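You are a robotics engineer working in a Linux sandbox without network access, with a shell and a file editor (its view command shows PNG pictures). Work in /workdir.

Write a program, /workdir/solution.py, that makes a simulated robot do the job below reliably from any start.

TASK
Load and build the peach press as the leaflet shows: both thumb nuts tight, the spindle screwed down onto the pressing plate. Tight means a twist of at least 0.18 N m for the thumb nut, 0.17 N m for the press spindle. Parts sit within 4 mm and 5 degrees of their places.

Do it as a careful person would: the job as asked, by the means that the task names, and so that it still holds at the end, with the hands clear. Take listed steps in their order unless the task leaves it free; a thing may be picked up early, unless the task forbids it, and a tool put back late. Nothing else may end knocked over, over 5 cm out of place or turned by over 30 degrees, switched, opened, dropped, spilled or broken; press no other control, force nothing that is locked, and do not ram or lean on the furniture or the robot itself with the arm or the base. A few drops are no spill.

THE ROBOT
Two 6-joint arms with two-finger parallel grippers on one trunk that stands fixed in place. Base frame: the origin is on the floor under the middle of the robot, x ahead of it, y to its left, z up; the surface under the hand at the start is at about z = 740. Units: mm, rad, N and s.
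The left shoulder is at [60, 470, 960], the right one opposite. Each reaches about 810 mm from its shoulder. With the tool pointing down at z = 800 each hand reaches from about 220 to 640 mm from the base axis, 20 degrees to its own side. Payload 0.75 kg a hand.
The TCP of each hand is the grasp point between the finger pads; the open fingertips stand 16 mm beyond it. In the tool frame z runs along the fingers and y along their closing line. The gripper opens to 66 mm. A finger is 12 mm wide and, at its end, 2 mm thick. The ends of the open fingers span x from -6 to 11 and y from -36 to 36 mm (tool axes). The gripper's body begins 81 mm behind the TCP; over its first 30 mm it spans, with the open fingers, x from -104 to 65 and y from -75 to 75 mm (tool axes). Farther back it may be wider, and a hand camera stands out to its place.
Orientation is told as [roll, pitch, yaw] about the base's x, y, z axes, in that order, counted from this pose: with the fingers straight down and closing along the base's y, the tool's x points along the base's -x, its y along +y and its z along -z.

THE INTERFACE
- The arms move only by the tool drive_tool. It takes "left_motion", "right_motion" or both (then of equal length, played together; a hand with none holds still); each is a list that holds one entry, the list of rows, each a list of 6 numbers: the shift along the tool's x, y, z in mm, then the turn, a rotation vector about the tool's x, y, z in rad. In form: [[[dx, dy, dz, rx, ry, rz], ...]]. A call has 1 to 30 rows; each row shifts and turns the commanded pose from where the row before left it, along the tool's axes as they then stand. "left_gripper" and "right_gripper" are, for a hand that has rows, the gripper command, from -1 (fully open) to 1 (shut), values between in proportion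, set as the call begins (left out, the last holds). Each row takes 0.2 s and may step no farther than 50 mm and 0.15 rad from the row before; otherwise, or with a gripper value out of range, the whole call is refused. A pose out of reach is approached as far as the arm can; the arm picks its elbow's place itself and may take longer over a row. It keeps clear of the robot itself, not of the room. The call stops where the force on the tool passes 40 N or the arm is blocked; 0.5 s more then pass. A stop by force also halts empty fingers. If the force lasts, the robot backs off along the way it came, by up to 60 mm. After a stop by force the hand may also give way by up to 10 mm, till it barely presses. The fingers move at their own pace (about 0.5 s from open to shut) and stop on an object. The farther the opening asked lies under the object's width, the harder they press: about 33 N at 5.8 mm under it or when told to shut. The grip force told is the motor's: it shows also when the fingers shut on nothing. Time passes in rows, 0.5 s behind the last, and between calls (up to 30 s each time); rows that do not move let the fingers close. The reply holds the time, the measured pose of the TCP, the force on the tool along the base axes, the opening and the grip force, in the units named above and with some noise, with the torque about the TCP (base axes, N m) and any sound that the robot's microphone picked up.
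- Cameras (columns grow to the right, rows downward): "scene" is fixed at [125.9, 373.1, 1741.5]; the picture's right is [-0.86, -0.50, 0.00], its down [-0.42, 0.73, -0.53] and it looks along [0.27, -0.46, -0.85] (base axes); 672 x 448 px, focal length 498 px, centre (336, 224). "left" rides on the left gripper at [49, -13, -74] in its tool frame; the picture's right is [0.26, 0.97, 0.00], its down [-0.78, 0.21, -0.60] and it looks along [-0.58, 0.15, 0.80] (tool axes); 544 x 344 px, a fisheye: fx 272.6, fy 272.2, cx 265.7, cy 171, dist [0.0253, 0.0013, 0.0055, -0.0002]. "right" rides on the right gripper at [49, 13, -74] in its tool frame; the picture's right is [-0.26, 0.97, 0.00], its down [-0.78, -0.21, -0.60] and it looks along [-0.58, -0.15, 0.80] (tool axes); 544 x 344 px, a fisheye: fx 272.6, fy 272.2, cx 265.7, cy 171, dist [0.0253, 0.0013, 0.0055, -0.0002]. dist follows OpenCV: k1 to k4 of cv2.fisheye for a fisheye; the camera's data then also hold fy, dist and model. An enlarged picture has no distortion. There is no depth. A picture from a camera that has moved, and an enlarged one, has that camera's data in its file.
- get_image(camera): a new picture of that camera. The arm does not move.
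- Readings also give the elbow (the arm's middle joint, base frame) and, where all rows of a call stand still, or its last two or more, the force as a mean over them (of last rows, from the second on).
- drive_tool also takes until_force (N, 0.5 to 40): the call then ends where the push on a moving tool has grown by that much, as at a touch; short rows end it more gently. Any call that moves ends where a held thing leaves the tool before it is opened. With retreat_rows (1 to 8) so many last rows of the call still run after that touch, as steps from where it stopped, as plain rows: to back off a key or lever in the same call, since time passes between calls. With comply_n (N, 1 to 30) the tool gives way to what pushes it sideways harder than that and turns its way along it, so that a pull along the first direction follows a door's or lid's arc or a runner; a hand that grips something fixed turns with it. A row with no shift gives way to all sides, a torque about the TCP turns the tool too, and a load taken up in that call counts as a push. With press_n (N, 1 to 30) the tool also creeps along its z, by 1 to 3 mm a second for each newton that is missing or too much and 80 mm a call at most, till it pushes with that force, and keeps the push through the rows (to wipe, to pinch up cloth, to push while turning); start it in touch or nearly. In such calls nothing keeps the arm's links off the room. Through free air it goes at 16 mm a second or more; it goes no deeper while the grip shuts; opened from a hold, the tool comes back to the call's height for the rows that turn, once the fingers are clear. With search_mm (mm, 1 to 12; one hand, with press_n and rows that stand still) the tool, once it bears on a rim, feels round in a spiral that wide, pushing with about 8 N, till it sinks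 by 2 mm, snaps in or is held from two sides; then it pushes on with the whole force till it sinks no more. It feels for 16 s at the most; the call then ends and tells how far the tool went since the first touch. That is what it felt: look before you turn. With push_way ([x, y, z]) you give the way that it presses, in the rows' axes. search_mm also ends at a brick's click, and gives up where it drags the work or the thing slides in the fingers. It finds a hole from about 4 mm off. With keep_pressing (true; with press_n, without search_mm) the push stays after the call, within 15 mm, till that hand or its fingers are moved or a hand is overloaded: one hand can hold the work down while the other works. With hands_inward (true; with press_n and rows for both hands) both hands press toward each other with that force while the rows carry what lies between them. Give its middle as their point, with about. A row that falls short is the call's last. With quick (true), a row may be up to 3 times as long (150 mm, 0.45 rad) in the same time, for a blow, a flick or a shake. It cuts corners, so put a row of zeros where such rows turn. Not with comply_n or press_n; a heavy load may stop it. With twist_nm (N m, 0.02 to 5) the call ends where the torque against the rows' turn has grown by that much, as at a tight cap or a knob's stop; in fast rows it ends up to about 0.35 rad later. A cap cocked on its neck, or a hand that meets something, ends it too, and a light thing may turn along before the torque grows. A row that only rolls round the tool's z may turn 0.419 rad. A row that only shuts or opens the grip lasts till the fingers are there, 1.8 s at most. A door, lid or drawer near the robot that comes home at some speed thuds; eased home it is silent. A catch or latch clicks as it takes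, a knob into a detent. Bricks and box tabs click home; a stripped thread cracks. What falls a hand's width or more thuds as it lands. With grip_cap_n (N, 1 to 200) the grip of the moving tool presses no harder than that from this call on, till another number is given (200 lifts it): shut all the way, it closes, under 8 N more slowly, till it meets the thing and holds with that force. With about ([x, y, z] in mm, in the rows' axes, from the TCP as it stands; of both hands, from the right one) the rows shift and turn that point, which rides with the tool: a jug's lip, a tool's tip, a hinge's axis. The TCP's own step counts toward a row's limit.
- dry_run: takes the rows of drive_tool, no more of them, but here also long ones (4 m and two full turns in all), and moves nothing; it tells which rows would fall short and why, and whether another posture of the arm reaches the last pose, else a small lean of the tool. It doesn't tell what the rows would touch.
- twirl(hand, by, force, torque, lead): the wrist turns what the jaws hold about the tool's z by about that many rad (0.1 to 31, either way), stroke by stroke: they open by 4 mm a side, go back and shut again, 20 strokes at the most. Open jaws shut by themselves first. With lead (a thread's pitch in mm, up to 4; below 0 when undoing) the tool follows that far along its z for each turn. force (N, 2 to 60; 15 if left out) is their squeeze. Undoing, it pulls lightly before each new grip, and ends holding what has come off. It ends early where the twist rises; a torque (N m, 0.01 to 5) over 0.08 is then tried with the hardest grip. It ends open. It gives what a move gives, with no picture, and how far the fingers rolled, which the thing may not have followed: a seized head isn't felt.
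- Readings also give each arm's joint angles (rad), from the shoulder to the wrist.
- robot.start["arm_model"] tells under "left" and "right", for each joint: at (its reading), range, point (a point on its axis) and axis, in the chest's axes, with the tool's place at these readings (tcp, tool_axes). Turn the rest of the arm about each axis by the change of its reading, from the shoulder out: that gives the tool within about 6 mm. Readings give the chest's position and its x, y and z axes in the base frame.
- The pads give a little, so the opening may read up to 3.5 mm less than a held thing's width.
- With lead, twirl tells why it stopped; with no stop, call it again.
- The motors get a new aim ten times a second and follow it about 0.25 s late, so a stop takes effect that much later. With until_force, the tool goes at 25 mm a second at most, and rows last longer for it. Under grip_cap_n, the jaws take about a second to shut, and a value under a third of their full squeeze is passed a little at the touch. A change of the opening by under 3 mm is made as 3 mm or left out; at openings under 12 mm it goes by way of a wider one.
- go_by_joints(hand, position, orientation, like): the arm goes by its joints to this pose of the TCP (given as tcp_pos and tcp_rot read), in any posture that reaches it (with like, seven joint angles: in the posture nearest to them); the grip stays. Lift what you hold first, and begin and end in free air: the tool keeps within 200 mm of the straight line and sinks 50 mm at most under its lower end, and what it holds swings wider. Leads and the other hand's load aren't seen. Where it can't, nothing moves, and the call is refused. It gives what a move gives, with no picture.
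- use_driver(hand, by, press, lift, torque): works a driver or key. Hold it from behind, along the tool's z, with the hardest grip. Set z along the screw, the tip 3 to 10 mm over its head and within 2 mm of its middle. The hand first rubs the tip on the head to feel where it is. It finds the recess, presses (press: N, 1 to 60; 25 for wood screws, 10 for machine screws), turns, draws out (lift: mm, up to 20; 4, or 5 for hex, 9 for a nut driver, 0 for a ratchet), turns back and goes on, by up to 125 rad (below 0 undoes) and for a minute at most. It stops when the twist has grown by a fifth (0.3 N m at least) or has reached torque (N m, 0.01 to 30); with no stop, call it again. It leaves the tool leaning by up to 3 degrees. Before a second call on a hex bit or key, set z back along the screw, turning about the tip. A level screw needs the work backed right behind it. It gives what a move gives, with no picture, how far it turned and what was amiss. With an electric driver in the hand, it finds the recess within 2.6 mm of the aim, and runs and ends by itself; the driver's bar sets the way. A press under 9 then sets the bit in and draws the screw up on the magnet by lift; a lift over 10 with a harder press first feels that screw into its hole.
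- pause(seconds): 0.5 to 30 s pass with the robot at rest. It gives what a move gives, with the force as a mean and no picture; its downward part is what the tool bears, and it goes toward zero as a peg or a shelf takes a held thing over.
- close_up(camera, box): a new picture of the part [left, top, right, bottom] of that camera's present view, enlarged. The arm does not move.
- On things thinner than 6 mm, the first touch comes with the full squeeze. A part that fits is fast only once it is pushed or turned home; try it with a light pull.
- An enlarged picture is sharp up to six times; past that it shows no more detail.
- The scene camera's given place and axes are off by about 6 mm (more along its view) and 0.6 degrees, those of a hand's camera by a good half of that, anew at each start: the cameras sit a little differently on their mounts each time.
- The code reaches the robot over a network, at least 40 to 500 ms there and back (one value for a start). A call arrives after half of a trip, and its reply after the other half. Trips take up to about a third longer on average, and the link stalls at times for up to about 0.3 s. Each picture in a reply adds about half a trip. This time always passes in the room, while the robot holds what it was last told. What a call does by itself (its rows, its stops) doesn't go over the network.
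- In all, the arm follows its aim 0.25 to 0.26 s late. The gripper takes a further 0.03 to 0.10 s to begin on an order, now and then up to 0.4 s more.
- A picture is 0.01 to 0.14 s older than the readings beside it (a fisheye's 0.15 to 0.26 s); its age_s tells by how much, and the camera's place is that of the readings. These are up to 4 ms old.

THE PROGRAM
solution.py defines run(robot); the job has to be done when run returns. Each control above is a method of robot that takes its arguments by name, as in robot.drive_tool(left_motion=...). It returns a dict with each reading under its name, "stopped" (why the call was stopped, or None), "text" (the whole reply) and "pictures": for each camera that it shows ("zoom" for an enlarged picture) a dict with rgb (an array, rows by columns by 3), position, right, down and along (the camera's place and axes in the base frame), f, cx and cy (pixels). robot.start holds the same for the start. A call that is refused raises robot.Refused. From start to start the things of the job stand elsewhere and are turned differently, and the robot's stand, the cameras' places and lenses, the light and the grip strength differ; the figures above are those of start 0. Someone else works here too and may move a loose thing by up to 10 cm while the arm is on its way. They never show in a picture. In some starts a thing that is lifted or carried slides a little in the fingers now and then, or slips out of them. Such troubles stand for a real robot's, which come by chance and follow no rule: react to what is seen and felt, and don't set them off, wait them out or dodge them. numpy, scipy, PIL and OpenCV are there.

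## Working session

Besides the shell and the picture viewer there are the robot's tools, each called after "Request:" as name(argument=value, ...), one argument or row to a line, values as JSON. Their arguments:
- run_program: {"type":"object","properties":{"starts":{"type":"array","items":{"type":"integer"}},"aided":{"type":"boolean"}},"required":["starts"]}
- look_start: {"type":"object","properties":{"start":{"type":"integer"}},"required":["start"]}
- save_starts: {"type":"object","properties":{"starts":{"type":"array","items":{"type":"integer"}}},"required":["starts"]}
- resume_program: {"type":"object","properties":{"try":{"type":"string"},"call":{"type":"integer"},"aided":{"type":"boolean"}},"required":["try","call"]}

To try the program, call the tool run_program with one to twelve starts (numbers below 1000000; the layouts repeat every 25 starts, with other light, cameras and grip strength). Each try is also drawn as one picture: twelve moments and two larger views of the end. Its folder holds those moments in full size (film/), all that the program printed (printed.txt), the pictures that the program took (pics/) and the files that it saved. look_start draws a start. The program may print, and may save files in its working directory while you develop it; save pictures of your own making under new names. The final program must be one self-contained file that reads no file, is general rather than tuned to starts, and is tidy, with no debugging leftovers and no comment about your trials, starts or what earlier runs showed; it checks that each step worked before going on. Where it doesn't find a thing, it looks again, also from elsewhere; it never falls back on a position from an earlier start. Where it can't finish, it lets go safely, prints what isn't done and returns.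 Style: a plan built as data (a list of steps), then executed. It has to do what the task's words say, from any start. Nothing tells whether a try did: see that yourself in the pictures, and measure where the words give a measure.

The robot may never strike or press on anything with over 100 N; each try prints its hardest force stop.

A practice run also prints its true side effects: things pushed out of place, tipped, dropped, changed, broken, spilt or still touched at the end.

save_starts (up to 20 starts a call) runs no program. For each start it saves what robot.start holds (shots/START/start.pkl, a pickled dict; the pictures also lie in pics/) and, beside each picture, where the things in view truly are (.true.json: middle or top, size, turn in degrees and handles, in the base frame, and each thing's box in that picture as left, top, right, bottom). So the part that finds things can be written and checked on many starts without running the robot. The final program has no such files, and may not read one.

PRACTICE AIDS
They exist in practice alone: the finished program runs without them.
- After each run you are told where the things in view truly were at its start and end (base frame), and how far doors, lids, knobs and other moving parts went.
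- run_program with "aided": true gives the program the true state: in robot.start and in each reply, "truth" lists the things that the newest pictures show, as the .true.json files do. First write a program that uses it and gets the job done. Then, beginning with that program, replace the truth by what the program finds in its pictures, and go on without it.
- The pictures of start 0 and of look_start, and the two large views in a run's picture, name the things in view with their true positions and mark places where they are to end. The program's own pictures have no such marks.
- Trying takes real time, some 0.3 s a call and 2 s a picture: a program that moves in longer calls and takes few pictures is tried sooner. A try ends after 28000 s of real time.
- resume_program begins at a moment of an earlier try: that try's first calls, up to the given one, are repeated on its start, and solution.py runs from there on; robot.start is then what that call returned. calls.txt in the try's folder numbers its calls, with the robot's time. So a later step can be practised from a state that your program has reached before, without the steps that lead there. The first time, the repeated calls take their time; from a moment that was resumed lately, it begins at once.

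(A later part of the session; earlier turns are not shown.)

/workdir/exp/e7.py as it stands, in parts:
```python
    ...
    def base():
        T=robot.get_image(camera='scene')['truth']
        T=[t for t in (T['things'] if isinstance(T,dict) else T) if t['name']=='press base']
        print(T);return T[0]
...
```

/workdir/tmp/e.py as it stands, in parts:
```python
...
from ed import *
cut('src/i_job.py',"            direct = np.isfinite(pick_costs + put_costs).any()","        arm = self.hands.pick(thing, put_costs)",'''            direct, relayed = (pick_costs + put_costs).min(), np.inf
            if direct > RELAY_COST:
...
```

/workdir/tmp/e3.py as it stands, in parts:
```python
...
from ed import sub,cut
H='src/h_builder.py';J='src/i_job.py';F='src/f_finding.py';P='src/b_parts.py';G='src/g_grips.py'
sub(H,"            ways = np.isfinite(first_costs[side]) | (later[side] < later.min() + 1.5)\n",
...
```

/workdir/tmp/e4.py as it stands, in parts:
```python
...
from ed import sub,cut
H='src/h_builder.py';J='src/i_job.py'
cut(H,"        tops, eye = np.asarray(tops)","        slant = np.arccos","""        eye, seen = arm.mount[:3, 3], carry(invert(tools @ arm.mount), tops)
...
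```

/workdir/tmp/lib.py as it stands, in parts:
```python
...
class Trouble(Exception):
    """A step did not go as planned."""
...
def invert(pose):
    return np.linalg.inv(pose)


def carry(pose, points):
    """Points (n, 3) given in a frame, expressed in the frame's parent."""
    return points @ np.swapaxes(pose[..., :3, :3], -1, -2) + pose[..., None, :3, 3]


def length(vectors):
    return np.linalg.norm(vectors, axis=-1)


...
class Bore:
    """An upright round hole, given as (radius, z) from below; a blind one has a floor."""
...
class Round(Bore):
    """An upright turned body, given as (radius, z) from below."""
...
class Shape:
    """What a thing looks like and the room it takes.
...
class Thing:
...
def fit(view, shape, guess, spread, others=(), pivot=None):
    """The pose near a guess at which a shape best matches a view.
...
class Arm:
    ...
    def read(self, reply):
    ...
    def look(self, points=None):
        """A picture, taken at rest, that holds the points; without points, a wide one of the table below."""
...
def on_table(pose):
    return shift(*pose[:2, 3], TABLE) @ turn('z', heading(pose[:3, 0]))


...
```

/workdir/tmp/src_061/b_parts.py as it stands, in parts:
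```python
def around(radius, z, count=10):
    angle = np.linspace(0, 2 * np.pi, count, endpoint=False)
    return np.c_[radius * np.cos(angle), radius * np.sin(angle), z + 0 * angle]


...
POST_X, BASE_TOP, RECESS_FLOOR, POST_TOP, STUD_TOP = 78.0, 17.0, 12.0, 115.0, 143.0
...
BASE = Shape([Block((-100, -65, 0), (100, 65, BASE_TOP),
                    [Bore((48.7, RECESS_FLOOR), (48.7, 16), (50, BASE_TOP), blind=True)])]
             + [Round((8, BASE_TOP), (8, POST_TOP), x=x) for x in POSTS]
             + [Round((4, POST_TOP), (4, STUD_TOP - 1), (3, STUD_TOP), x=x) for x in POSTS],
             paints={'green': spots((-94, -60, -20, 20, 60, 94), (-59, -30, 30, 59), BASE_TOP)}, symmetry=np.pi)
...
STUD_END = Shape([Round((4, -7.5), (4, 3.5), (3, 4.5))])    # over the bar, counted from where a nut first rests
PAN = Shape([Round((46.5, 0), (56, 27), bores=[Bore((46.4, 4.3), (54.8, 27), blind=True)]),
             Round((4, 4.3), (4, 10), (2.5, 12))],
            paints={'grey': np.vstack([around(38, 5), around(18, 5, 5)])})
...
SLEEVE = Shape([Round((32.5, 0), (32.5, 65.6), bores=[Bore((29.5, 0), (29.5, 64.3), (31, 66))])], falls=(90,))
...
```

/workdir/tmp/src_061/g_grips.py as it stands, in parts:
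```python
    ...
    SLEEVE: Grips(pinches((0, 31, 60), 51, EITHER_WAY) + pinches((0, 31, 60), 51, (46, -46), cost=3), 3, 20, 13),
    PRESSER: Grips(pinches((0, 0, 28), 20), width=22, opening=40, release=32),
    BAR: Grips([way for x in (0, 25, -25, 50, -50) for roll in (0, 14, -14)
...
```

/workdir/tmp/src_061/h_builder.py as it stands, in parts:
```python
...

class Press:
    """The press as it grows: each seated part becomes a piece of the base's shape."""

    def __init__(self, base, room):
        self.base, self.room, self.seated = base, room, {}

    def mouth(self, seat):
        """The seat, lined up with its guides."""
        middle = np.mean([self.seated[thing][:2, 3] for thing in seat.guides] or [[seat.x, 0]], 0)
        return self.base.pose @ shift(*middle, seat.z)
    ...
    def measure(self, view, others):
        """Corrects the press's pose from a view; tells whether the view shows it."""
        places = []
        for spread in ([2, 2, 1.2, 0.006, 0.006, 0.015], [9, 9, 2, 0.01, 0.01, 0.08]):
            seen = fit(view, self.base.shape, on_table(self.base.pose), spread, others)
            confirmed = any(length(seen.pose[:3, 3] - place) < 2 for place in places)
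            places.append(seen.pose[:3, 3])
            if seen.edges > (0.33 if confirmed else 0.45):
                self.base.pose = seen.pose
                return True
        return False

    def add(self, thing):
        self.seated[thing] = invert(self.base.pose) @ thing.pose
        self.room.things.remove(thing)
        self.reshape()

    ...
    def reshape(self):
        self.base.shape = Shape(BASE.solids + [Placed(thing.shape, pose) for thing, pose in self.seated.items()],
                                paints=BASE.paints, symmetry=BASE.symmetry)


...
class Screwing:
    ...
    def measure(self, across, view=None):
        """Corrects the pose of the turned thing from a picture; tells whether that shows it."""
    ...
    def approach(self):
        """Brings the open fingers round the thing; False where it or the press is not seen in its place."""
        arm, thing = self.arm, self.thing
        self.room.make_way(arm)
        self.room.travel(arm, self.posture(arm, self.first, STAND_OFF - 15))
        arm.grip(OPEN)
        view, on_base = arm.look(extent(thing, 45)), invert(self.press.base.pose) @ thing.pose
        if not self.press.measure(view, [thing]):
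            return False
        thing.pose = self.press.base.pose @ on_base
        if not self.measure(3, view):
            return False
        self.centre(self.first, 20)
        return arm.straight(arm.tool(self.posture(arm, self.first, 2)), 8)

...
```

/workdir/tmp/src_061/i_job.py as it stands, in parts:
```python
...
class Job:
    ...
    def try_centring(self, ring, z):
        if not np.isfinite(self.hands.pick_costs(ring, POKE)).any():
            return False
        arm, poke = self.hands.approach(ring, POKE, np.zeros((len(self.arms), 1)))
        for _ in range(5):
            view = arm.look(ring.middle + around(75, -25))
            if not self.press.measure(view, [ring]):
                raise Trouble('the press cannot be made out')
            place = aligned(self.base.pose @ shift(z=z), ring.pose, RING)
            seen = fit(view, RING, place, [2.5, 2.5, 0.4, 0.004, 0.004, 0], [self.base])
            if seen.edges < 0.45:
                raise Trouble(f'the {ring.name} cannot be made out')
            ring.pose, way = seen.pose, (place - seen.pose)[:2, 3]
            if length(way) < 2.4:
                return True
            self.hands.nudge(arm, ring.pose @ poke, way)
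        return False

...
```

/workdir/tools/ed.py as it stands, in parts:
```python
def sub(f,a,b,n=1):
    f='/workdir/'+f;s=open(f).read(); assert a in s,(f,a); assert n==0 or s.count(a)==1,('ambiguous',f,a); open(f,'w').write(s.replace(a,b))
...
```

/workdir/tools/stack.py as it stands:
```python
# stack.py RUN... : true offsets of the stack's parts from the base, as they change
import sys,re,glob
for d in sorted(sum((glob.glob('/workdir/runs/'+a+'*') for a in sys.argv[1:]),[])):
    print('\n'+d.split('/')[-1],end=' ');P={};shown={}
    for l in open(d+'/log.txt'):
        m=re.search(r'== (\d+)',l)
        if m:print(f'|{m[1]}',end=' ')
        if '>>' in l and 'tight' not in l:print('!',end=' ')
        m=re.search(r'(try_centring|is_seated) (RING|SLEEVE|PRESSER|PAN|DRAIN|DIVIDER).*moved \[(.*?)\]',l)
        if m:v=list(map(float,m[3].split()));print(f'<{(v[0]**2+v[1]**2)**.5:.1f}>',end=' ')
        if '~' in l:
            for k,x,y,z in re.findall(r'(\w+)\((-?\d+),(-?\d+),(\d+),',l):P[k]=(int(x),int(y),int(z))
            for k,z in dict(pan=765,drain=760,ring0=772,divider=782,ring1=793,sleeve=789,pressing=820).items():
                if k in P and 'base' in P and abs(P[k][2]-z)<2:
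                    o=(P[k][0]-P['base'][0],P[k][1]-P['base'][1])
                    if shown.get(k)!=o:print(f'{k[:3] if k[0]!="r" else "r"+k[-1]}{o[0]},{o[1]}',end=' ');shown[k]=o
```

```bash
cd /workdir && cat tools/ed.py; grep -n "def look" -A22 src/d_arm.py; grep -n "def extent" -A8 src/*.py; grep -n "def on_table" -A6 src/*.py; sed -n 205,255p src/b_shapes.py; cat tools/go.sh tools/sum.sh
```

```text
def sub(f,a,b,n=1):
    f='/workdir/'+f;s=open(f).read(); assert a in s,(f,a); assert n==0 or s.count(a)==1,('ambiguous',f,a); open(f,'w').write(s.replace(a,b))
def cut(f,a,b,new):
    f='/workdir/'+f;s=open(f).read();i=s.index(a);j=s.index(b,i) if b else len(s);open(f,'w').write(s[:i]+new+s[j:])
66:    def look(self, points=None):
67-        """A picture, taken at rest, that holds the points; without points, a wide one of the table below."""
68-        for _ in range(4):
69-            before = self.tool()
70-            self.read(self.robot.pause(seconds=0.5))
71-            if length(before[:3, 3] - self.tool()[:3, 3]) < 0.8:
72-                break
73-        box = [116, 0, 416, 110] if points is None else self.box_around(points)
74-        return View(self.robot.close_up(camera=self.side, box=box)['pictures']['zoom'], self)
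75-
76-    def box_around(self, points):
77-        seen = carry(invert(self.tool() @ self.mount), points)
78-        rays = np.clip(seen[:, :2] / np.maximum(seen[:, 2:], 10), -1.1, 1.1)
79-        middle, half = (rays.min(0) + rays.max(0)) / 2, max(np.ptp(rays, axis=0).max() / 2, 0.17)
80-        ends = middle + np.array([[-half, 0], [half, 0]])
81-        angle = np.arctan(length(ends))[:, None]
82-        bent = angle * (1 + sum(k * angle ** (2 * i + 2) for i, k in enumerate(self.lens['dist'])))
83-        pixels = unit(ends) * bent * [self.lens['f'], self.lens['fy']] + [self.lens['cx'], self.lens['cy']]
84-        height, width = self.lens['rgb'].shape[:2]
85-        row = int(np.clip(pixels[:, 1].mean(), 20, height - 20))
86-        return [int(np.clip(pixels[0, 0], 0, width - 60)), row - 20, int(np.clip(pixels[1, 0], 60, width)), row + 20]
87-
88-    def take_aim(self):
src/f_finding.py:19:def extent(thing, margin):
src/f_finding.py-20-    """Points around a thing, for a picture to hold."""
src/f_finding.py-21-    points = carry(thing.pose, thing.shape.creases[::3, 0])
src/f_finding.py-22-    return points + margin * unit(points - thing.middle)
src/f_finding.py-23-
src/f_finding.py-24-
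src/f_finding.py-25-def on_table(pose):
src/f_finding.py-26-    return shift(*pose[:2, 3], TABLE) @ turn('z', heading(pose[:3, 0]))
src/f_finding.py-27-
src/f_finding.py:25:def on_table(pose):
src/f_finding.py-26-    return shift(*pose[:2, 3], TABLE) @ turn('z', heading(pose[:3, 0]))
src/f_finding.py-27-
src/f_finding.py-28-
src/f_finding.py-29-def aligned(goal, pose, shape):
src/f_finding.py-30-    """The goal, turned about its z as near to a pose as the shape's symmetry allows."""
src/f_finding.py-31-    relative = invert(goal) @ pose
@dataclass(eq=False)
class Thing:
    name: str
    shape: Shape
    pose: np.ndarray = None
    seen_from: np.ndarray = None
    merit: float = 0.0
    fallen: bool = False

    @property
    def looks(self):
        """Its shape for a search: after a fall it may show no colour but its first."""
        return replace(self.shape, paints=dict(list(self.shape.paints.items())[:1])) if self.fallen else self.shape

    @property
    def rests(self):
        return self.shape.all_rests if self.fallen else self.shape.rests

    @property
    def bare_rests(self):
        """The rests in which it touches the very surface that it lies on."""
        return [rest for rest in self.rests if carry(rest, self.shape.creases[:, 0])[:, 2].min() < 2]

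    @property
    def middle(self):
        return carry(self.pose, self.shape.middle[None])[0]

    def distance(self, points):
        return self.shape.distance(carry(invert(self.pose), points))

    def hides(self, points, eye):
        ways = unit(points - eye)
        near = length(np.cross(self.middle - eye, ways)) < self.shape.radius
        near &= length(points - eye) > length(self.middle - eye) - self.shape.radius
        if near.any():
            frame = invert(self.pose)
            near[near] = self.shape.hides(carry(frame, points[near]), carry(frame, eye[None])[0], 1.0)
        return near


def gap_to(things, points, reach):
    """How far each point is from the nearest of the things, as far as that is within `reach`."""
    least = np.full(points.shape[:-1], np.inf)
    for thing in things:
        near = length(points - thing.middle) < thing.shape.radius + reach
        if near.any():
            least[near] = np.minimum(least[near], thing.distance(points[near]))
    return least


#SHAPES
#!/bin/bash
# go.sh [run i [last [extra [verbose]]]]
cd /workdir
if [ -n "$1" ] && [ "$1" != - ]; then R="('$1',$2)"; python -c "import pickle;print('resume call',pickle.load(open('runs/$1/state$2.pkl','rb'))['n'])"; else R=None; fi
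X=None; [ -n "$4" ] && [ "$4" != - ] && X="'/workdir/$4'"
echo "RESUME=$R;LAST=${3:-None};EXTRA=$X;VERBOSE=${5:-True}" > exp/config.py; [ -f exp/more.py ] && cat exp/more.py >> exp/config.py
python tools/build.py exp/harness.py && python -c "import solution"
#!/bin/bash
# sum.sh RUNPREFIX : prints, stops, tighten per start
cd /workdir
for d in runs/$1_*; do echo "== $d $(tail -1 $d/log.txt | cut -c1-100)"; grep -v "torque grew" $d/log.txt | grep ">>\|!!" | sed 's/ [0-9]*s [0-9]*\]/]/; s/>> //; s/drive_tool//; s/; the commanded pose is now the measured one//; s/thumb nut/nut/g' | cut -c1-${2:-110} | tr '\n' ' '; echo; done
```

```bash
cd /workdir && python - <<'EOF'
exec(open('tools/ed.py').read())
sub('src/b_parts.py',"""PAN = Shape([Round((46.5, 0), (56, 27), bores=[Bore((46.4, 4.3), (54.8, 27), blind=True)]),
             Round((4, 4.3), (4, 10), (2.5, 12))],""","""PAN = Shape([Round((46.5, 0), (55.7, 26.3), bores=[Bore((46.6, 4), (54.9, 26.3), blind=True)]),
             Round((4, 4), (4, 10), (2.5, 11.7))],""")
sub('src/h_builder.py','''    def add(self, thing):
        self.seated[thing] = invert''','''    def inspect(self, arm, thing):
        """Measures the base by its own edges, past a part just put down, and how pan and sleeve have shifted on it."""
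        view = arm.look(carry(self.base.pose, around(100, BASE_TOP)))
        for part, pose in self.seated.items():
            part.pose = self.base.pose @ pose
        parts = [*self.seated, thing]
        bare = fit(view, BASE, on_table(self.base.pose), CLOSE_TO_BASE, parts)
        if bare.edges < 0.6:
            return
        self.base.pose = bare.pose
        for part, pose in self.seated.items():
            if part.shape in (PAN, SLEEVE):
                others = [other for other in parts if other is not part] + [Thing('', BASE, bare.pose)]
                seen = fit(view, part.shape, bare.pose @ pose, [1.5, 1.5, 0.3, 0.003, 0.003, 0], others)
                if seen.edges > 0.6:
                    pose[:2, 3] = (invert(bare.pose) @ seen.pose)[:2, 3]
        self.reshape()

    def add(self, thing):
        self.seated[thing] = invert''')
sub('src/h_builder.py',"for spread in ([2, 2, 1.2, 0.006, 0.006, 0.015], [9, 9","for spread in (CLOSE_TO_BASE, [9, 9")
sub('src/i_job.py','''        self.press.measure(view, [thing])
        goal = aligned''','''        self.press.measure(view, [thing])
        if not (seat.peg or seat.thread):
            self.press.inspect(arm, thing)
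        goal = aligned''')
sub('src/i_job.py','''                raise Trouble('the press cannot be made out')
''','''                raise Trouble('the press cannot be made out')
            self.press.inspect(arm, ring)
''')
sub('src/i_job.py','length(way) < 2.4','length(way) < 2.2')
sub('src/g_grips.py','width=22, opening=40, release=32)','width=22, opening=40, release=32, drop=2.5)')
EOF
sed -n 1,18p src/h_builder.py
```

```text
# ---------------------------------------------------------------- handling the parts

HOVER = 22.0
GRAZE = 1.5
EMPTY = 0.5     # fingers that shut farther than this hold nothing
SPARE = 0.09    # of each joint's range, for a thing that lies in the fingers otherwise than planned


@dataclass
class Thread:
    pitch: float
    grasp: float    # the height of the grasp point over the foot of the turned thing
    home: float     # the height of that foot over the table when it has run down
    twist: float    # the torque that counts as tight


@dataclass
```

```bash
cd /workdir && python - <<'EOF'
exec(open('tools/ed.py').read())
sub('src/h_builder.py','''class Press:
''','''CLOSE_TO_BASE = [2, 2, 1.2, 0.006, 0.006, 0.015]     # the doubt in a pose of the base that was measured lately


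class Press:
''')
EOF
grep -n "PAN\b" src/*.py | grep -v "^src/b_parts"; cat exp/more.py 2>/dev/null; tools/go.sh - - 10 - False
```

```text
src/g_grips.py:60:    PAN: Grips(pinches((0, 51.3, 19), 11, (*EITHER_WAY, 42, -42), roll=-20), width=2, opening=26, release=15),
src/h_builder.py:430:            if part.shape in (PAN, SLEEVE):
src/i_job.py:253:          ('second peach ring', RING), ('press spindle', SPINDLE), ('juice pan', PAN), ('drain plate', DRAIN),
```

Request:
run_program(
  starts=[22,110,112,101,75,81],
  aided=true,
)

```text
start 22: the program ran to its end; ended at 929 s after 598 calls; force stops 0; side effects: none; picture: runs/064_start22/film.png
truly, at the start (base frame, mm): press base middle [468.0, -114.0, 811.0], turned 160.0 degrees; juice pan middle [305.0, 152.0, 753.0], turned -95.0 degrees; drain plate middle [505.0, 232.0, 764.0], turned -109.0 degrees; press sleeve middle [326.0, 309.0, 773.0], turned 100.0 degrees; peach ring middle [331.0, -331.0, 752.0], turned -69.0 degrees; divider plate middle [533.0, 312.0, 762.0], turned -109.0 degrees; peach ring middle [358.0, -403.0, 752.0], turned -69.0 degrees; pressing plate middle [477.0, 152.0, 779.0], turned -109.0 degrees; cross bar middle [622.0, -353.0, 753.0], turned 172.0 degrees; thumb nut middle [311.0, 20.0, 748.0], turned -46.0 degrees; thumb nut middle [273.0, -107.0, 748.0], turned -168.0 degrees; press spindle middle [474.0, -524.0, 756.0], turned 66.0 degrees; fruit dish middle [345.0, -367.0, 744.0], turned -69.0 degrees; spindle rest middle [651.0, -399.0, 760.0], turned -108.0 degrees; plate board middle [505.0, 232.0, 750.0], turned -109.0 degrees
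truly, at the end (base frame, mm): press base middle [357.0, -113.0, 811.0], turned 172.0 degrees; juice pan middle [357.0, -113.0, 765.0], turned 110.0 degrees; drain plate middle [356.0, -113.0, 760.0], turned 161.0 degrees; press sleeve middle [357.0, -112.0, 789.0], turned -159.0 degrees; peach ring middle [357.0, -114.0, 793.0], turned -35.0 degrees; divider plate middle [356.0, -112.0, 782.0], turned -107.0 degrees; peach ring middle [355.0, -112.0, 772.0], turned -119.0 degrees; pressing plate middle [356.0, -113.0, 820.0], turned 117.0 degrees; cross bar middle [622.0, -353.0, 753.0], turned 172.0 degrees; thumb nut middle [311.0, 20.0, 748.0], turned -46.0 degrees; thumb nut middle [362.0, -233.0, 748.0], turned -158.0 degrees; press spindle middle [474.0, -524.0, 756.0], turned 66.0 degrees; fruit dish middle [345.0, -367.0, 744.0], turned -69.0 degrees; plate board middle [505.0, 232.0, 750.0], turned -109.0 degrees; leaflet middle [757.0, -22.0, 873.0], turned -79.0 degrees; spindle rest middle [651.0, -399.0, 760.0], turned -108.0 degrees

start 110: the program ran to its end; ended at 665 s after 509 calls; force stops 0; side effects: none; picture: runs/064_start110/film.png
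truly, at the start (base frame, mm): press base middle [329.0, -138.0, 811.0], turned -143.0 degrees; juice pan middle [280.0, 102.0, 753.0], turned 177.0 degrees; drain plate middle [502.0, 264.0, 764.0], turned -106.0 degrees; press sleeve middle [278.0, 243.0, 773.0], turned -175.0 degrees; peach ring middle [296.0, -369.0, 752.0], turned -88.0 degrees; divider plate middle [525.0, 346.0, 762.0], turned -106.0 degrees; peach ring middle [298.0, -445.0, 752.0], turned -88.0 degrees; pressing plate middle [478.0, 182.0, 779.0], turned -106.0 degrees; cross bar middle [606.0, -96.0, 748.0], turned 119.0 degrees; thumb nut middle [506.0, -306.0, 748.0], turned 48.0 degrees; thumb nut middle [414.0, -308.0, 748.0], turned 8.0 degrees; press spindle middle [605.0, -366.0, 758.0], turned 52.0 degrees; fruit dish middle [297.0, -407.0, 744.0], turned -88.0 degrees; spindle rest middle [600.0, -315.0, 760.0], turned -79.0 degrees; plate board middle [502.0, 264.0, 750.0], turned -106.0 degrees
truly, at the end (base frame, mm): press base middle [329.0, -138.0, 811.0], turned -143.0 degrees; juice pan middle [329.0, -138.0, 765.0], turned 179.0 degrees; drain plate middle [329.0, -138.0, 760.0], turned 126.0 degrees; press sleeve middle [329.0, -136.0, 789.0], turned 26.0 degrees; peach ring middle [330.0, -138.0, 793.0], turned -53.0 degrees; divider plate middle [330.0, -137.0, 782.0], turned 93.0 degrees; pressing plate middle [329.0, -138.0, 820.0], turned -176.0 degrees; cross bar middle [606.0, -96.0, 748.0], turned 119.0 degrees; thumb nut middle [506.0, -306.0, 748.0], turned 48.0 degrees; thumb nut middle [414.0, -308.0, 748.0], turned 8.0 degrees; press spindle middle [605.0, -366.0, 758.0], turned 52.0 degrees; fruit dish middle [297.0, -407.0, 744.0], turned -88.0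 degrees; spindle rest middle [600.0, -315.0, 760.0], turned -79.0 degrees; plate board middle [502.0, 264.0, 750.0], turned -106.0 degrees

start 112: the program ran to its end; ended at 645 s after 468 calls; force stops 0; side effects: none; picture: runs/064_start112/film.png
truly, at the start (base frame, mm): press base middle [308.0, -139.0, 811.0], turned 175.0 degrees; juice pan middle [352.0, 47.0, 753.0], turned -5.0 degrees; drain plate middle [581.0, 259.0, 764.0], turned -89.0 degrees; press sleeve middle [297.0, 332.0, 773.0], turned 2.0 degrees; peach ring middle [385.0, -404.0, 752.0], turned -115.0 degrees; divider plate middle [579.0, 344.0, 762.0], turned -89.0 degrees; peach ring middle [353.0, -473.0, 752.0], turned -115.0 degrees; pressing plate middle [582.0, 174.0, 779.0], turned -89.0 degrees; cross bar middle [306.0, -446.0, 753.0], turned 67.0 degrees; thumb nut middle [542.0, -40.0, 748.0], turned -129.0 degrees; thumb nut middle [618.0, -93.0, 748.0], turned -64.0 degrees; press spindle middle [589.0, -280.0, 756.0], turned 148.0 degrees; spindle rest middle [507.0, -360.0, 760.0], turned -90.0 degrees; fruit dish middle [369.0, -438.0, 744.0], turned -115.0 degrees; plate board middle [581.0, 259.0, 750.0], turned -89.0 degrees
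truly, at the end (base frame, mm): press base middle [308.0, -139.0, 811.0], turned 175.0 degrees; juice pan middle [308.0, -140.0, 765.0], turned 19.0 degrees; drain plate middle [308.0, -139.0, 760.0], turned -90.0 degrees; press sleeve middle [309.0, -138.0, 789.0], turned 149.0 degrees; pressing plate middle [308.0, -139.0, 820.0], turned -152.0 degrees; cross bar middle [306.0, -446.0, 753.0], turned 67.0 degrees; thumb nut middle [542.0, -40.0, 748.0], turned -129.0 degrees; thumb nut middle [618.0, -93.0, 748.0], turned -64.0 degrees; press spindle middle [589.0, -280.0, 756.0], turned 148.0 degrees; fruit dish middle [369.0, -438.0, 744.0], turned -115.0 degrees; spindle rest middle [507.0, -360.0, 760.0], turned -90.0 degrees

start 101: the program ran to its end; ended at 913 s after 673 calls; force stops 0; side effects: none; picture: runs/064_start101/film.png
truly, at the start (base frame, mm): press base middle [546.0, -41.0, 811.0], turned -94.0 degrees; juice pan middle [359.0, 92.0, 753.0], turned 58.0 degrees; drain plate middle [542.0, 218.0, 764.0], turned -96.0 degrees; press sleeve middle [383.0, 446.0, 773.0], turned -23.0 degrees; peach ring middle [325.0, -266.0, 752.0], turned -106.0 degrees; divider plate middle [551.0, 302.0, 762.0], turned -96.0 degrees; peach ring middle [303.0, -339.0, 752.0], turned -106.0 degrees; pressing plate middle [532.0, 133.0, 779.0], turned -96.0 degrees; cross bar middle [407.0, -239.0, 748.0], turned 136.0 degrees; thumb nut middle [663.0, -116.0, 748.0], turned 118.0 degrees; thumb nut middle [640.0, -299.0, 748.0], turned -99.0 degrees; press spindle middle [566.0, -496.0, 756.0], turned 87.0 degrees; plate board middle [542.0, 218.0, 750.0], turned -96.0 degrees; fruit dish middle [314.0, -302.0, 744.0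], turned -106.0 degrees; spindle rest middle [557.0, -310.0, 760.0], turned -90.0 degrees
truly, at the end (base frame, mm): press base middle [346.0, -108.0, 811.0], turned -105.0 degrees; juice pan middle [346.0, -109.0, 765.0], turned -88.0 degrees; drain plate middle [346.0, -108.0, 760.0], turned 85.0 degrees; press sleeve middle [346.0, -108.0, 789.0], turned 109.0 degrees; peach ring middle [345.0, -110.0, 793.0], turned 30.0 degrees; divider plate middle [345.0, -108.0, 782.0], turned -6.0 degrees; peach ring middle [346.0, -109.0, 772.0], turned -108.0 degrees; pressing plate middle [346.0, -107.0, 820.0], turned -94.0 degrees; cross bar middle [431.0, -305.0, 748.0], turned 60.0 degrees; thumb nut middle [663.0, -116.0, 748.0], turned 118.0 degrees; thumb nut middle [640.0, -299.0, 748.0], turned -99.0 degrees; press spindle middle [566.0, -496.0, 756.0], turned 87.0 degrees; fruit dish middle [314.0, -302.0, 744.0], turned -106.0 degrees; spindle rest middle [557.0, -310.0, 760.0], turned -90.0 degrees; plate board middle [542.0, 218.0, 750.0], turned -96.0 degrees

start 75: the program ran to its end; ended at 1027 s after 772 calls; force stops 1, the hardest at 40 N; side effects: none; picture: runs/064_start75/film.png
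truly, at the start (base frame, mm): press base middle [418.0, -176.0, 811.0], turned 6.0 degrees; juice pan middle [427.0, 89.0, 753.0], turned -103.0 degrees; drain plate middle [681.0, 151.0, 764.0], turned -122.0 degrees; press sleeve middle [486.0, 281.0, 773.0], turned 105.0 degrees; peach ring middle [375.0, -426.0, 752.0], turned -87.0 degrees; divider plate middle [725.0, 224.0, 762.0], turned -122.0 degrees; peach ring middle [379.0, -502.0, 752.0], turned -87.0 degrees; pressing plate middle [636.0, 79.0, 779.0], turned -122.0 degrees; cross bar middle [523.0, -391.0, 752.0], turned 16.0 degrees; thumb nut middle [508.0, -296.0, 748.0], turned 1.0 degrees; press spindle middle [729.0, -533.0, 756.0], turned 26.0 degrees; fruit dish middle [377.0, -464.0, 744.0], turned -87.0 degrees; plate board middle [681.0, 151.0, 750.0], turned -122.0 degrees; spindle rest middle [593.0, -490.0, 760.0], turned -95.0 degrees
truly, at the end (base frame, mm): press base middle [401.0, -105.0, 811.0], turned -24.0 degrees; juice pan middle [401.0, -106.0, 765.0], turned -65.0 degrees; drain plate middle [401.0, -106.0, 760.0], turned -124.0 degrees; press sleeve middle [402.0, -107.0, 789.0], turned 175.0 degrees; peach ring middle [400.0, -105.0, 772.0], turned -125.0 degrees; divider plate middle [401.0, -106.0, 782.0], turned -174.0 degrees; pressing plate middle [403.0, -106.0, 820.0], turned -156.0 degrees; cross bar middle [523.0, -391.0, 752.0], turned 16.0 degrees; thumb nut middle [657.0, -182.0, 748.0], turned 39.0 degrees; thumb nut middle [508.0, -296.0, 748.0], turned 1.0 degrees; press spindle middle [729.0, -533.0, 756.0], turned 26.0 degrees; fruit dish middle [377.0, -464.0, 744.0], turned -87.0 degrees; plate board middle [681.0, 151.0, 750.0], turned -122.0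 degrees; spindle rest middle [593.0, -490.0, 760.0], turned -95.0 degrees; leaflet middle [817.0, -213.0, 873.0], turned -91.0 degrees

start 81: the program ran to its end; ended at 986 s after 565 calls; force stops 0; side effects: none; picture: runs/064_start81/film.png
truly, at the start (base frame, mm): press base middle [511.0, 11.0, 811.0], turned 83.0 degrees; juice pan middle [417.0, 201.0, 753.0], turned -80.0 degrees; drain plate middle [574.0, 281.0, 764.0], turned -107.0 degrees; press sleeve middle [421.0, 443.0, 773.0], turned 161.0 degrees; peach ring middle [314.0, -225.0, 752.0], turned -84.0 degrees; divider plate middle [599.0, 363.0, 762.0], turned -107.0 degrees; peach ring middle [322.0, -300.0, 752.0], turned -84.0 degrees; pressing plate middle [548.0, 200.0, 779.0], turned -107.0 degrees; cross bar middle [501.0, -279.0, 752.0], turned 124.0 degrees; thumb nut middle [740.0, -401.0, 748.0], turned 16.0 degrees; thumb nut middle [446.0, -476.0, 748.0], turned 153.0 degrees; press spindle middle [358.0, -404.0, 756.0], turned 178.0 degrees; fruit dish middle [318.0, -262.0, 744.0], turned -84.0 degrees; spindle rest middle [563.0, -351.0, 760.0], turned -92.0 degrees; plate board middle [574.0, 281.0, 750.0], turned -107.0 degrees; leaflet middle [742.0, -87.0, 873.0], turned -94.0 degrees
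truly, at the end (base frame, mm): press base middle [360.0, -74.0, 811.0], turned -19.0 degrees; juice pan middle [360.0, -74.0, 765.0], turned -25.0 degrees; drain plate middle [361.0, -74.0, 760.0], turned -107.0 degrees; press sleeve middle [361.0, -72.0, 789.0], turned -35.0 degrees; peach ring middle [360.0, -74.0, 793.0], turned -151.0 degrees; divider plate middle [361.0, -73.0, 782.0], turned -126.0 degrees; peach ring middle [361.0, -74.0, 772.0], turned -148.0 degrees; pressing plate middle [361.0, -73.0, 820.0], turned -154.0 degrees; cross bar middle [501.0, -279.0, 752.0], turned 124.0 degrees; thumb nut middle [740.0, -401.0, 748.0], turned 16.0 degrees; thumb nut middle [446.0, -476.0, 748.0], turned 153.0 degrees; press spindle middle [358.0, -404.0, 756.0], turned 178.0 degrees; fruit dish middle [318.0, -263.0, 744.0], turned -84.0 degrees; leaflet middle [742.0, -87.0, 873.0], turned -94.0 degrees; spindle rest middle [563.0, -351.0, 760.0], turned -92.0 degrees; plate board middle [574.0, 281.0, 750.0], turned -107.0 degrees
```

```bash
cd /workdir; python tools/stack.py 064; echo; tools/sum.sh 064; grep -h " inspect BASE" runs/064*/log.txt | awk '{print $6,$8}' | sort | head -8
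```

```text
064_start101 |0 |1 ! |2 <0.6> |3 pan-1,-1 pan0,-1 dra0,-1 <1.9> |4 r10,-1 r10,-2 r00,1 <0.9> |5 div0,-1 <1.3> |6 r01,1 r1-1,-1 <1.5> |7 dra0,0 r00,-1 div-1,0 r1-1,-2 sle0,0 sle0,-1 <0.7> |8 <2.1> |9 sle0,0 pre0,1 <0.8> 
064_start110 |0 |1 |2 <0.4> |3 pan-1,0 dra0,1 <0.9> |4 r1-1,0 r1-1,-1 r00,1 <1.1> |5 div0,1 <0.4> |6 div0,0 r1-1,-2 <2.3> ! r00,0 div0,-1 r1-1,0 <1.1> |7 pan0,0 dra0,-1 r00,-1 div1,0 r10,-1 sle0,1 dra0,0 r00,0 div1,1 r10,0 sle1,2 <1.8> |8 <0.4> |9 r11,0 sle0,2 pre0,4 pre0,0 <1.2> 
064_start112 |0 |1 |2 <2.2> |3 pan-1,0 pan0,-1 dra0,-1 <0.7> |4 r1-1,-2 r00,-1 <0.6> |5 div-1,0 <1.2> |6 r10,-2 <1.5> |7 r0-1,-1 div0,-1 sle-1,1 dra0,0 r0-1,0 div0,0 sle1,0 <1.4> |8 <1.3> |9 r11,-1 sle1,1 r10,-1 pre0,0 <0.4> <0.5> 
064_start22 |0 |1 |2 <0.7> |3 pan0,0 dra0,-1 <0.7> |4 r0-2,-2 <3.2> ! r10,-1 r00,-2 <1.9> |5 div-1,0 <1.3> |6 r0-1,-2 r11,-2 <2.1> |7 dra0,0 r0-2,0 div-1,1 r10,-1 sle-1,0 dra-1,0 sle0,1 <1.3> |8 <1.0> |9 r0-2,1 r10,0 sle0,2 r10,-1 sle0,1 pre-1,0 <1.6> 
064_start75 |0 |1 |2 <1.5> |3 pan0,1 pan0,-1 dra1,-1 <1.6> |4 r10,-1 r00,0 <0.4> |5 div0,-1 <1.2> |6 r1-1,-1 <1.4> |7 ! ! ! ! ! ! ! div1,-2 r10,-2 sle-1,-1 dra0,-1 r0-1,0 div0,-1 r1-1,-1 sle-1,-2 <1.5> |8 <1.7> |9 ! sle0,-2 pre-2,-1 r10,-1 sle1,-2 pre2,-1 <2.5> 
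064_start81 |0 |1 |2 <1.0> |3 pan0,0 dra0,0 <0.6> |4 r1-2,-3 r1-2,-4 r00,-1 <0.9> |5 div1,0 <0.2> |6 div0,1 r1-1,0 <2.0> |7 r00,0 div1,1 r1-1,1 sle0,1 dra1,0 r01,0 sle1,1 <1.3> |8 <1.6> |9 r10,0 sle1,2 pre2,3 pre1,1 <0.2> 
== runs/064_start101 [673 912s 826] == end
[122] juice pan: looking for it again 
== runs/064_start110 [509 665s 658] == end
[340] second peach ring: it does not sit well, taking it up again 
== runs/064_start112 [468 644s 608] == end

== runs/064_start22 [598 928s 833] == end
[328] first peach ring: it does not sit well, taking it up again 
== runs/064_start75 [772 1027s 948] == end
[93] !!  ['stops so far: 1, the hardest at 40 N', 'stopped in row 5 (right hand): the force on the tool passed [399] press sleeve: looking for it again [438] press sleeve: the press sleeve could not be lined up with its place [454] press sleeve: looking for it again [500] press sleeve: the press sleeve could not be lined up with its place [518] press sleeve: looking for it again [561] press sleeve: the press sleeve could not be lined up with its place [583] press sleeve: looking for it again [699] pressing plate: no hold, trying again 
== runs/064_start81 [565 985s 835] == end

e0.66 s0.18
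e0.67 s0.19
e0.69 s0.18
e0.72 s0.17
e0.78 s0.23
e0.78 s0.36
e0.79 s0.25
e0.80 s0.33
```

```bash
cd /workdir && awk -F'[[ ]' '$2>=385 && $2<=660' runs/064_start75/log.txt | cut -c1-170 | head -110; grep -n "^9[0-5] \|^8[7-9] " runs/064_start75/trace.txt | cut -c1-200
```

```text
[386 561s 511]   ~ look ring1(400,-106,796,-49,2)
[386 561s 511]   measure_load RING e0.66 p1.00 s0.85 moved [ 0.6 -0.7 -1.4] [-1.2 -1.4  0. ] truth [-0.5 -2.7 -4. ]
[386 561s 512]   measure_load RING e0.63 p1.00 s0.85 moved [ 0.3 -0.4 -0.8] [-0.8 -0.6  0. ] truth [-0.8 -2.6 -3.4]
[391 568s 516]   ~ look ring1(400,-106,793,-49,0)
[391 568s 517]   measure PRESS e0.84 p0.53 s0.45 moved [ 0.1 -0.   0.4] [ 0.4  0.5 -0. ] truth [-1.3 -3.3  0.9]
[393 570s 519]   inspect BASE e0.95 p0.69 s0.22 moved [0.  0.  0.4] [-0.  0.  0.] truth [-1.5 -2.7  0.9]
[393 570s 519]   inspect PAN e0.90 p1.00 s0.76 moved [-0.2 -0.2 -0.2] [-0.  0. -0.] truth [-1.7 -2.4  0.3]
[393 570s 519]   is_seated RING e0.93 p0.77 s1.00 moved [-1.4  0.3 -1.2] [ 0.2 -0.1  0. ] truth [-1.8 -2.4 -0.8]
[393 570s 519] == 7 sleeve over the stack
[399 580s 525]   recheck SLEEVE e0.03 p1.00 s0.91 moved [-0.3  1.9  0. ] [ 0.  0. -0.] 
[399 580s 526]   recheck SLEEVE e0.05 p1.00 s0.89 moved [ 4.4 11.4  2.1] [-0.5 -4.3  0.2] 
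[399 580s 526] >> press sleeve: looking for it again
[406 590s 533]   recheck SLEEVE e0.82 p1.00 s0.89 moved [-0.5 -0.2  0.3] [ 0.2  0.  -0. ] truth [-1.7 -1.6  0.3]
[416 600s 539]   grip left 3.4 33.2 tilt 32 q [-0.22, 0.79, 1.31, -0.03, 1.57, -0.14]
[420 608s 547]   ~ look sleeve(395,-102,854,170,0)
[420 608s 547]   measure_load SLEEVE e0.92 p1.00 s0.50 moved [-0.7 -0.   0.6] [-0.9  0.5 -0.2] truth [-2.  -3.2 -0.8]
[420 608s 547]   measure_load SLEEVE e0.93 p1.00 s0.50 moved [-0.7 -0.   0.6] [-0.9  0.5 -0.3] truth [-2.  -3.2 -0.8]
[422 610s 549]   ~ look sleeve(395,-103,854,170,0)
[422 610s 550]   measure PRESS e0.87 p0.33 s0.08 moved [0.1 0.2 0.1] [ 0.  -0.   0.1] truth [-1.4 -2.6  0.6]
[425 613s 553]   ~ look sleeve(396,-101,849,171,2)
[425 613s 553]   measure_load SLEEVE e0.92 p1.00 s0.50 moved [-0.  -0.1  0.1] [-0.1  0.   0. ] truth [-1.5 -3.  -1.3]
[425 613s 554]   measure_load SLEEVE e0.92 p1.00 s0.50 moved [-0.  -0.1  0.1] [-0.1  0.  -0. ] truth [-1.5 -3.  -1.3]
[427 615s 556]   ~ look sleeve(397,-101,849,171,1)
[427 615s 556]   measure PRESS e0.81 p0.25 s0.09 moved [ 0.2 -0.2  0.3] [ 0.  -0.  -0.1] truth [-1.3 -2.8  0.8]
[430 618s 559]   ~ look sleeve(397,-101,847,171,2)
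[430 618s 559]   measure_load SLEEVE e0.93 p1.00 s0.50 moved [-0.1 -0.1  0. ] [-0.1  0.  -0. ] truth [-1.9 -2.3 -1.2]
[430 618s 559]   measure_load SLEEVE e0.92 p1.00 s0.50 moved [-0.1 -0.1  0. ] [-0.1  0.  -0. ] truth [-1.9 -2.3 -1.2]
[432 620s 562]   measure PRESS e0.85 p0.50 s0.09 moved [-0.4  0.   0.3] [-0. -0. -0.] truth [-1.6 -2.6  0.8]
[435 623s 565]   ~ look sleeve(397,-101,846,171,2)
[435 623s 565]   measure_load SLEEVE e0.92 p1.00 s0.50 moved [-0.1 -0.1  0. ] [-0.1  0.1 -0. ] truth [-2.  -2.1 -1.3]
[435 623s 566]   measure_load SLEEVE e0.92 p1.00 s0.50 moved [-0.1 -0.1  0. ] [-0.1  0.1 -0. ] truth [-2.  -2.1 -1.3]
[437 625s 568]   measure PRESS e0.88 p0.33 s0.09 moved [0.1 0.1 0.5] [-0.1 -0.  -0.1] truth [-1.5 -2.5  1. ]
[438 628s 570] >> press sleeve: the press sleeve could not be lined up with its place
[442 636s 578]   measure_load SLEEVE e0.91 p1.00 s0.50 moved [-0.1  0.1  0. ] [ 0.1  0.  -0.1] truth [-0.7 -1.3  0.7]
[442 636s 578]   measure_load SLEEVE e0.90 p1.00 s0.50 moved [-0.1  0.1 -0. ] [ 0.1  0.  -0. ] truth [-0.7 -1.3  0.7]
[452 648s 587]   recheck SLEEVE e0.80 p1.00 s0.92 moved [ 0.1  0.2 -0.2] [-0.1  0.3  0. ] truth [-0.5 -1.3  0.5]
[454 650s 588] >> press sleeve: looking for it again
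[461 658s 595]   recheck SLEEVE e0.80 p1.00 s0.90 moved [-0.6  0.   0.3] [ 0.  0. -0.] truth [-0.5 -1.5  0.3]
[477 675s 603]   grip left 3.9 32.7 tilt 33 q [0.09, 0.44, 2.02, -0.01, 1.23, -0.08]
[481 684s 611]   ~ look sleeve(393,-106,852,170,2)
[481 684s 611]   measure_load SLEEVE e0.91 p1.00 s0.49 moved [-1.7 -0.1  1.1] [-1.5  1.4  0. ] truth [-2.2 -3.3 -0.9]
[481 684s 612]   measure_load SLEEVE e0.90 p1.00 s0.49 moved [-1.7 -0.1  1.1] [-1.5  1.4 -0.4] truth [-2.2 -3.3 -0.8]
[483 686s 614]   ~ look sleeve(393,-107,852,170,2)
[483 686s 614]   measure PRESS e0.83 p0.33 s0.08 moved [-0.1 -0.   0.3] [-0.   0.1  0.1] truth [-1.5 -2.6  0.8]
[486 689s 617]   ~ look sleeve(395,-106,852,170,1)
[486 689s 618]   measure_load SLEEVE e0.92 p1.00 s0.49 moved [-0.2 -0.1 -0. ] [-0.1  0.2  0. ] truth [-2.2 -2.5 -1.2]
[486 689s 618]   measure_load SLEEVE e0.91 p1.00 s0.49 moved [-0.2 -0.1 -0. ] [-0.1  0.2  0. ] truth [-2.2 -2.5 -1.2]
[488 690s 622]   measure PRESS e0.78 p0.33 s0.09 moved [-0.1  0.1  0.2] [ 0.2 -0.   0.3] truth [-1.8 -2.7  0.7]
[491 694s 625]   ~ look sleeve(396,-103,848,171,1)
[491 694s 625]   measure_load SLEEVE e0.92 p1.00 s0.49 moved [-0.  -0.1  0.1] [-0.1  0.   0. ] truth [-1.6 -2.2 -0.8]
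[491 694s 625]   measure_load SLEEVE e0.92 p1.00 s0.49 moved [-0.  -0.1  0.1] [-0.1  0.  -0. ] truth [-1.6 -2.2 -0.8]
[493 695s 628]   measure PRESS e0.88 p0.00 s0.09 moved [ 0.2 -0.2  0.5] [-0.1 -0.1 -0.3] truth [-1.6 -2.6  1. ]
[496 699s 631]   ~ look sleeve(395,-104,845,171,2)
[496 699s 631]   measure_load SLEEVE e0.94 p1.00 s0.49 moved [-0.1 -0.1  0. ] [-0.1  0.1 -0. ] truth [-1.7 -2.3 -0.8]
[496 699s 632]   measure_load SLEEVE e0.94 p1.00 s0.49 moved [-0.1 -0.1  0. ] [-0.1  0.1 -0. ] truth [-1.7 -2.3 -0.8]
[499 702s 634]   ~ look sleeve(395,-104,844,171,2)
[499 702s 635]   measure PRESS e0.86 p0.00 s0.09 moved [-0.2  0.3 -0. ] [-0. -0.  0.] truth [-1.6 -2.4  0.5]
[500 704s 636] >> press sleeve: the press sleeve could not be lined up with its place
[505 714s 647]   measure_load SLEEVE e0.88 p1.00 s0.49 moved [-0.3 -0.2  0. ] [-0.1  0.1 -0.1] truth [-1.1 -2.   0.4]
[505 714s 647]   measure_load SLEEVE e0.88 p1.00 s0.49 moved [-0.3 -0.2  0. ] [-0.1  0.1 -0. ] truth [-1.1 -2.   0.4]
[516 727s 658]   recheck SLEEVE e0.81 p1.00 s0.95 moved [-0.   0.2 -0.1] [-0.   0.4 -0. ] truth [-0.5 -1.8  0.6]
[518 729s 659] >> press sleeve: looking for it again
[525 737s 666]   recheck SLEEVE e0.77 p1.00 s0.90 moved [-1.  -0.4  0.2] [0.1 0.  0. ] truth [-0.7 -2.   0.2]
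[539 752s 675]   grip left 3.7 32.5 tilt 31 q [0.1, 0.43, 2.04, -0.03, 1.21, -0.07]
[543 761s 684]   ~ look sleeve(392,-107,853,170,2)
[543 761s 685]   measure_load SLEEVE e0.90 p1.00 s0.48 moved [-0.4 -0.6  1.4] [-1.8  0.7  0.3] truth [-1.7 -2.7 -0.4]
[543 761s 685]   measure_load SLEEVE e0.92 p1.00 s0.48 moved [-0.4 -0.6  1.4] [-1.9  0.7 -0.2] truth [-1.7 -2.7 -0.4]
[545 762s 688]   measure PRESS e0.90 p0.00 s0.08 moved [-0.3 -0.3  0.2] [-0.1  0.1 -0.1] truth [-1.8 -2.6  0.7]
[548 766s 692]   ~ look sleeve(394,-106,851,170,1)
[548 766s 692]   measure_load SLEEVE e0.90 p1.00 s0.48 moved [-0.2 -0.1  0.1] [-0.1  0.2  0. ] truth [-2.1 -2.8 -0.7]
[548 766s 692]   measure_load SLEEVE e0.91 p1.00 s0.48 moved [-0.2 -0.1  0.1] [-0.1  0.2  0. ] truth [-2.1 -2.8 -0.7]
[550 768s 695]   measure PRESS e0.83 p0.33 s0.08 moved [0.5 0.1 0.2] [0.1 0.  0.2] truth [-1.5 -2.7  0.7]
[553 771s 699]   ~ look sleeve(398,-102,848,171,1)
[553 771s 699]   measure_load SLEEVE e0.93 p1.00 s0.48 moved [-0.1 -0.1  0. ] [-0.1  0.1  0. ] truth [-1.5 -2.9 -1. ]
[553 771s 700]   measure_load SLEEVE e0.93 p1.00 s0.48 moved [-0.1 -0.1  0. ] [-0.1  0.1  0. ] truth [-1.5 -2.9 -1. ]
[555 773s 702]   ~ look sleeve(399,-102,848,171,1)
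[555 773s 703]   measure PRESS e0.85 p0.33 s0.10 moved [-0.  -0.1  0.6] [-0.1 -0.  -0.2] truth [-1.6 -2.6  1.1]
[558 776s 706]   ~ look sleeve(397,-103,847,171,1)
[558 776s 706]   measure_load SLEEVE e0.94 p1.00 s0.48 moved [-0.1 -0.1  0. ] [-0.1  0.  -0. ] truth [-1.9 -3.  -0.4]
[558 776s 707]   measure_load SLEEVE e0.94 p1.00 s0.48 moved [-0.1 -0.1  0.1] [-0.1  0.  -0. ] truth [-1.9 -3.  -0.4]
[560 778s 709]   measure PRESS e0.86 p0.33 s0.09 moved [-0.  -0.4  0.5] [-0.1 -0.  -0.1] truth [-1.7 -2.9  1. ]
[561 780s 712] >> press sleeve: the press sleeve could not be lined up with its place
[565 789s 722]   measure_load SLEEVE e0.90 p1.00 s0.48 moved [-0.3 -0.1 -0. ] [-0.1  0.1 -0.1] truth [-0.3 -1.8  0.7]
[565 789s 722]   measure_load SLEEVE e0.91 p1.00 s0.48 moved [-0.3 -0.1 -0. ] [-0.1  0.1 -0. ] truth [-0.3 -1.8  0.7]
[581 809s 739]   recheck SLEEVE e0.81 p1.00 s1.00 moved [-0.  -0.3  0.5] [-0.4 -0.1  0. ] truth [-0.4 -1.2  0.5]
[583 811s 740] >> press sleeve: looking for it again
[590 819s 746]   recheck SLEEVE e0.79 p1.00 s0.97 moved [-0.9  0.2  0.3] [ 0.1  0.  -0. ] truth [-0.8 -1.1  0.3]
[608 838s 756]   grip left 3.9 33.3 tilt 32 q [0.08, 0.44, 2.03, -0.01, 1.22, -0.08]
[612 847s 766]   ~ look sleeve(394,-110,865,168,2)
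[612 847s 766]   measure_load SLEEVE e0.90 p1.00 s0.48 moved [-0.8  0.3  1.1] [-0.6  0.5 -0. ] truth [-2.4 -2.7 -0.5]
[612 847s 766]   measure_load SLEEVE e0.91 p1.00 s0.48 moved [-0.8  0.3  1.2] [-0.6  0.5 -0.2] truth [-2.5 -2.7 -0.4]
[614 849s 769]   measure PRESS e0.93 p0.50 s0.06 moved [ 0.1  0.1 -0.2] [0.2 0.2 0.2] truth [-1.5 -3.4  0.3]
[617 852s 772]   ~ look sleeve(397,-109,860,168,0)
[617 852s 772]   measure_load SLEEVE e0.91 p1.00 s0.48 moved [-0.1 -0.1 -0. ] [-0.1  0.1 -0. ] truth [-2.3 -2.4 -0.4]
[617 852s 773]   measure_load SLEEVE e0.91 p1.00 s0.48 moved [-0.1 -0.1 -0. ] [-0.1  0.1  0. ] truth [-2.3 -2.4 -0.4]
[619 854s 775]   measure PRESS e0.96 p0.33 s0.08 moved [ 0.   0.1 -0.5] [0.2 0.2 0. ] truth [-1.4 -3.3 -0. ]
[623 858s 779]   ~ look sleeve(399,-105,857,168,1)
[623 858s 780]   measure_load SLEEVE e0.91 p1.00 s0.48 moved [-0.1  0.3  0.1] [0.3 0.1 0. ] truth [-2.  -3.1 -0.8]
[623 858s 780]   measure_load SLEEVE e0.91 p1.00 s0.48 moved [-0.1  0.3  0.1] [0.4 0.1 0. ] truth [-2.  -3.1 -0.8]
[625 860s 782]   ~ look sleeve(399,-106,857,168,0)
[625 860s 783]   measure PRESS e0.91 p0.33 s0.08 moved [-0.1  0.2 -0.3] [ 0.3  0.2 -0. ] truth [-1.5 -3.2  0.2]
37:87 177 r grip<pull<careful 1 [308.2, -192.4, 824.8] [1.17, 0.3, 2.28, -1.24, 0.7, 2.27] F [0, 1, 1] o 44.0 
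38:88 179 r follow<straight<pull 5 [328.1, -190.9, 800.2] [1.12, 0.39, 2.24, -1.35, 0.65, 2.35] F [-2, -4, 4] o 44.0 
39:89 181 r settle<pull<careful 4 [333.9, -191.6, 790.9] [1.1, 0.43, 2.22, -1.37, 0.65, 2.37] F [-1, -4, -2] o 44.0 
40:90 181 r settle<pull<careful 1 [338.6, -192.1, 792.1] [1.09, 0.43, 2.22, -1.39, 0.65, 2.38] F [-1, 0, -1] o 44.0 
41:91 182 r settle<pull<careful 1 [339.8, -192.4, 792.3] [1.09, 0.43, 2.22, -1.4, 0.65, 2.39] F [-1, -2, -1] o 44.0 
42:92 183 r grip<pull<careful 1 [340.2, -192.1, 792.5] [1.09, 0.43, 2.22, -1.4, 0.65, 2.39] F [-2, -1, 0] o 15.5 
43:93 185 r follow<straight<pull 16 [340.9, -188.4, 789.5] [1.1, 0.46, 2.18, -1.32, 0.7, 2.36] F [3, 9, 0] o 15.6 STOP
44:94 189 r follow<straight<pull 16 [328.6, -80.6, 784.5] [1.24, 0.65, 1.78, -1.03, 0.83, 2.11] F [1, -16, 0] o 15.8 
45:95 190 r relax<pull<careful 2 [328.7, -80.6, 784.5] [1.24, 0.65, 1.78, -1.05, 0.83, 2.12] F [6, 13, -3] o 15.7 
```

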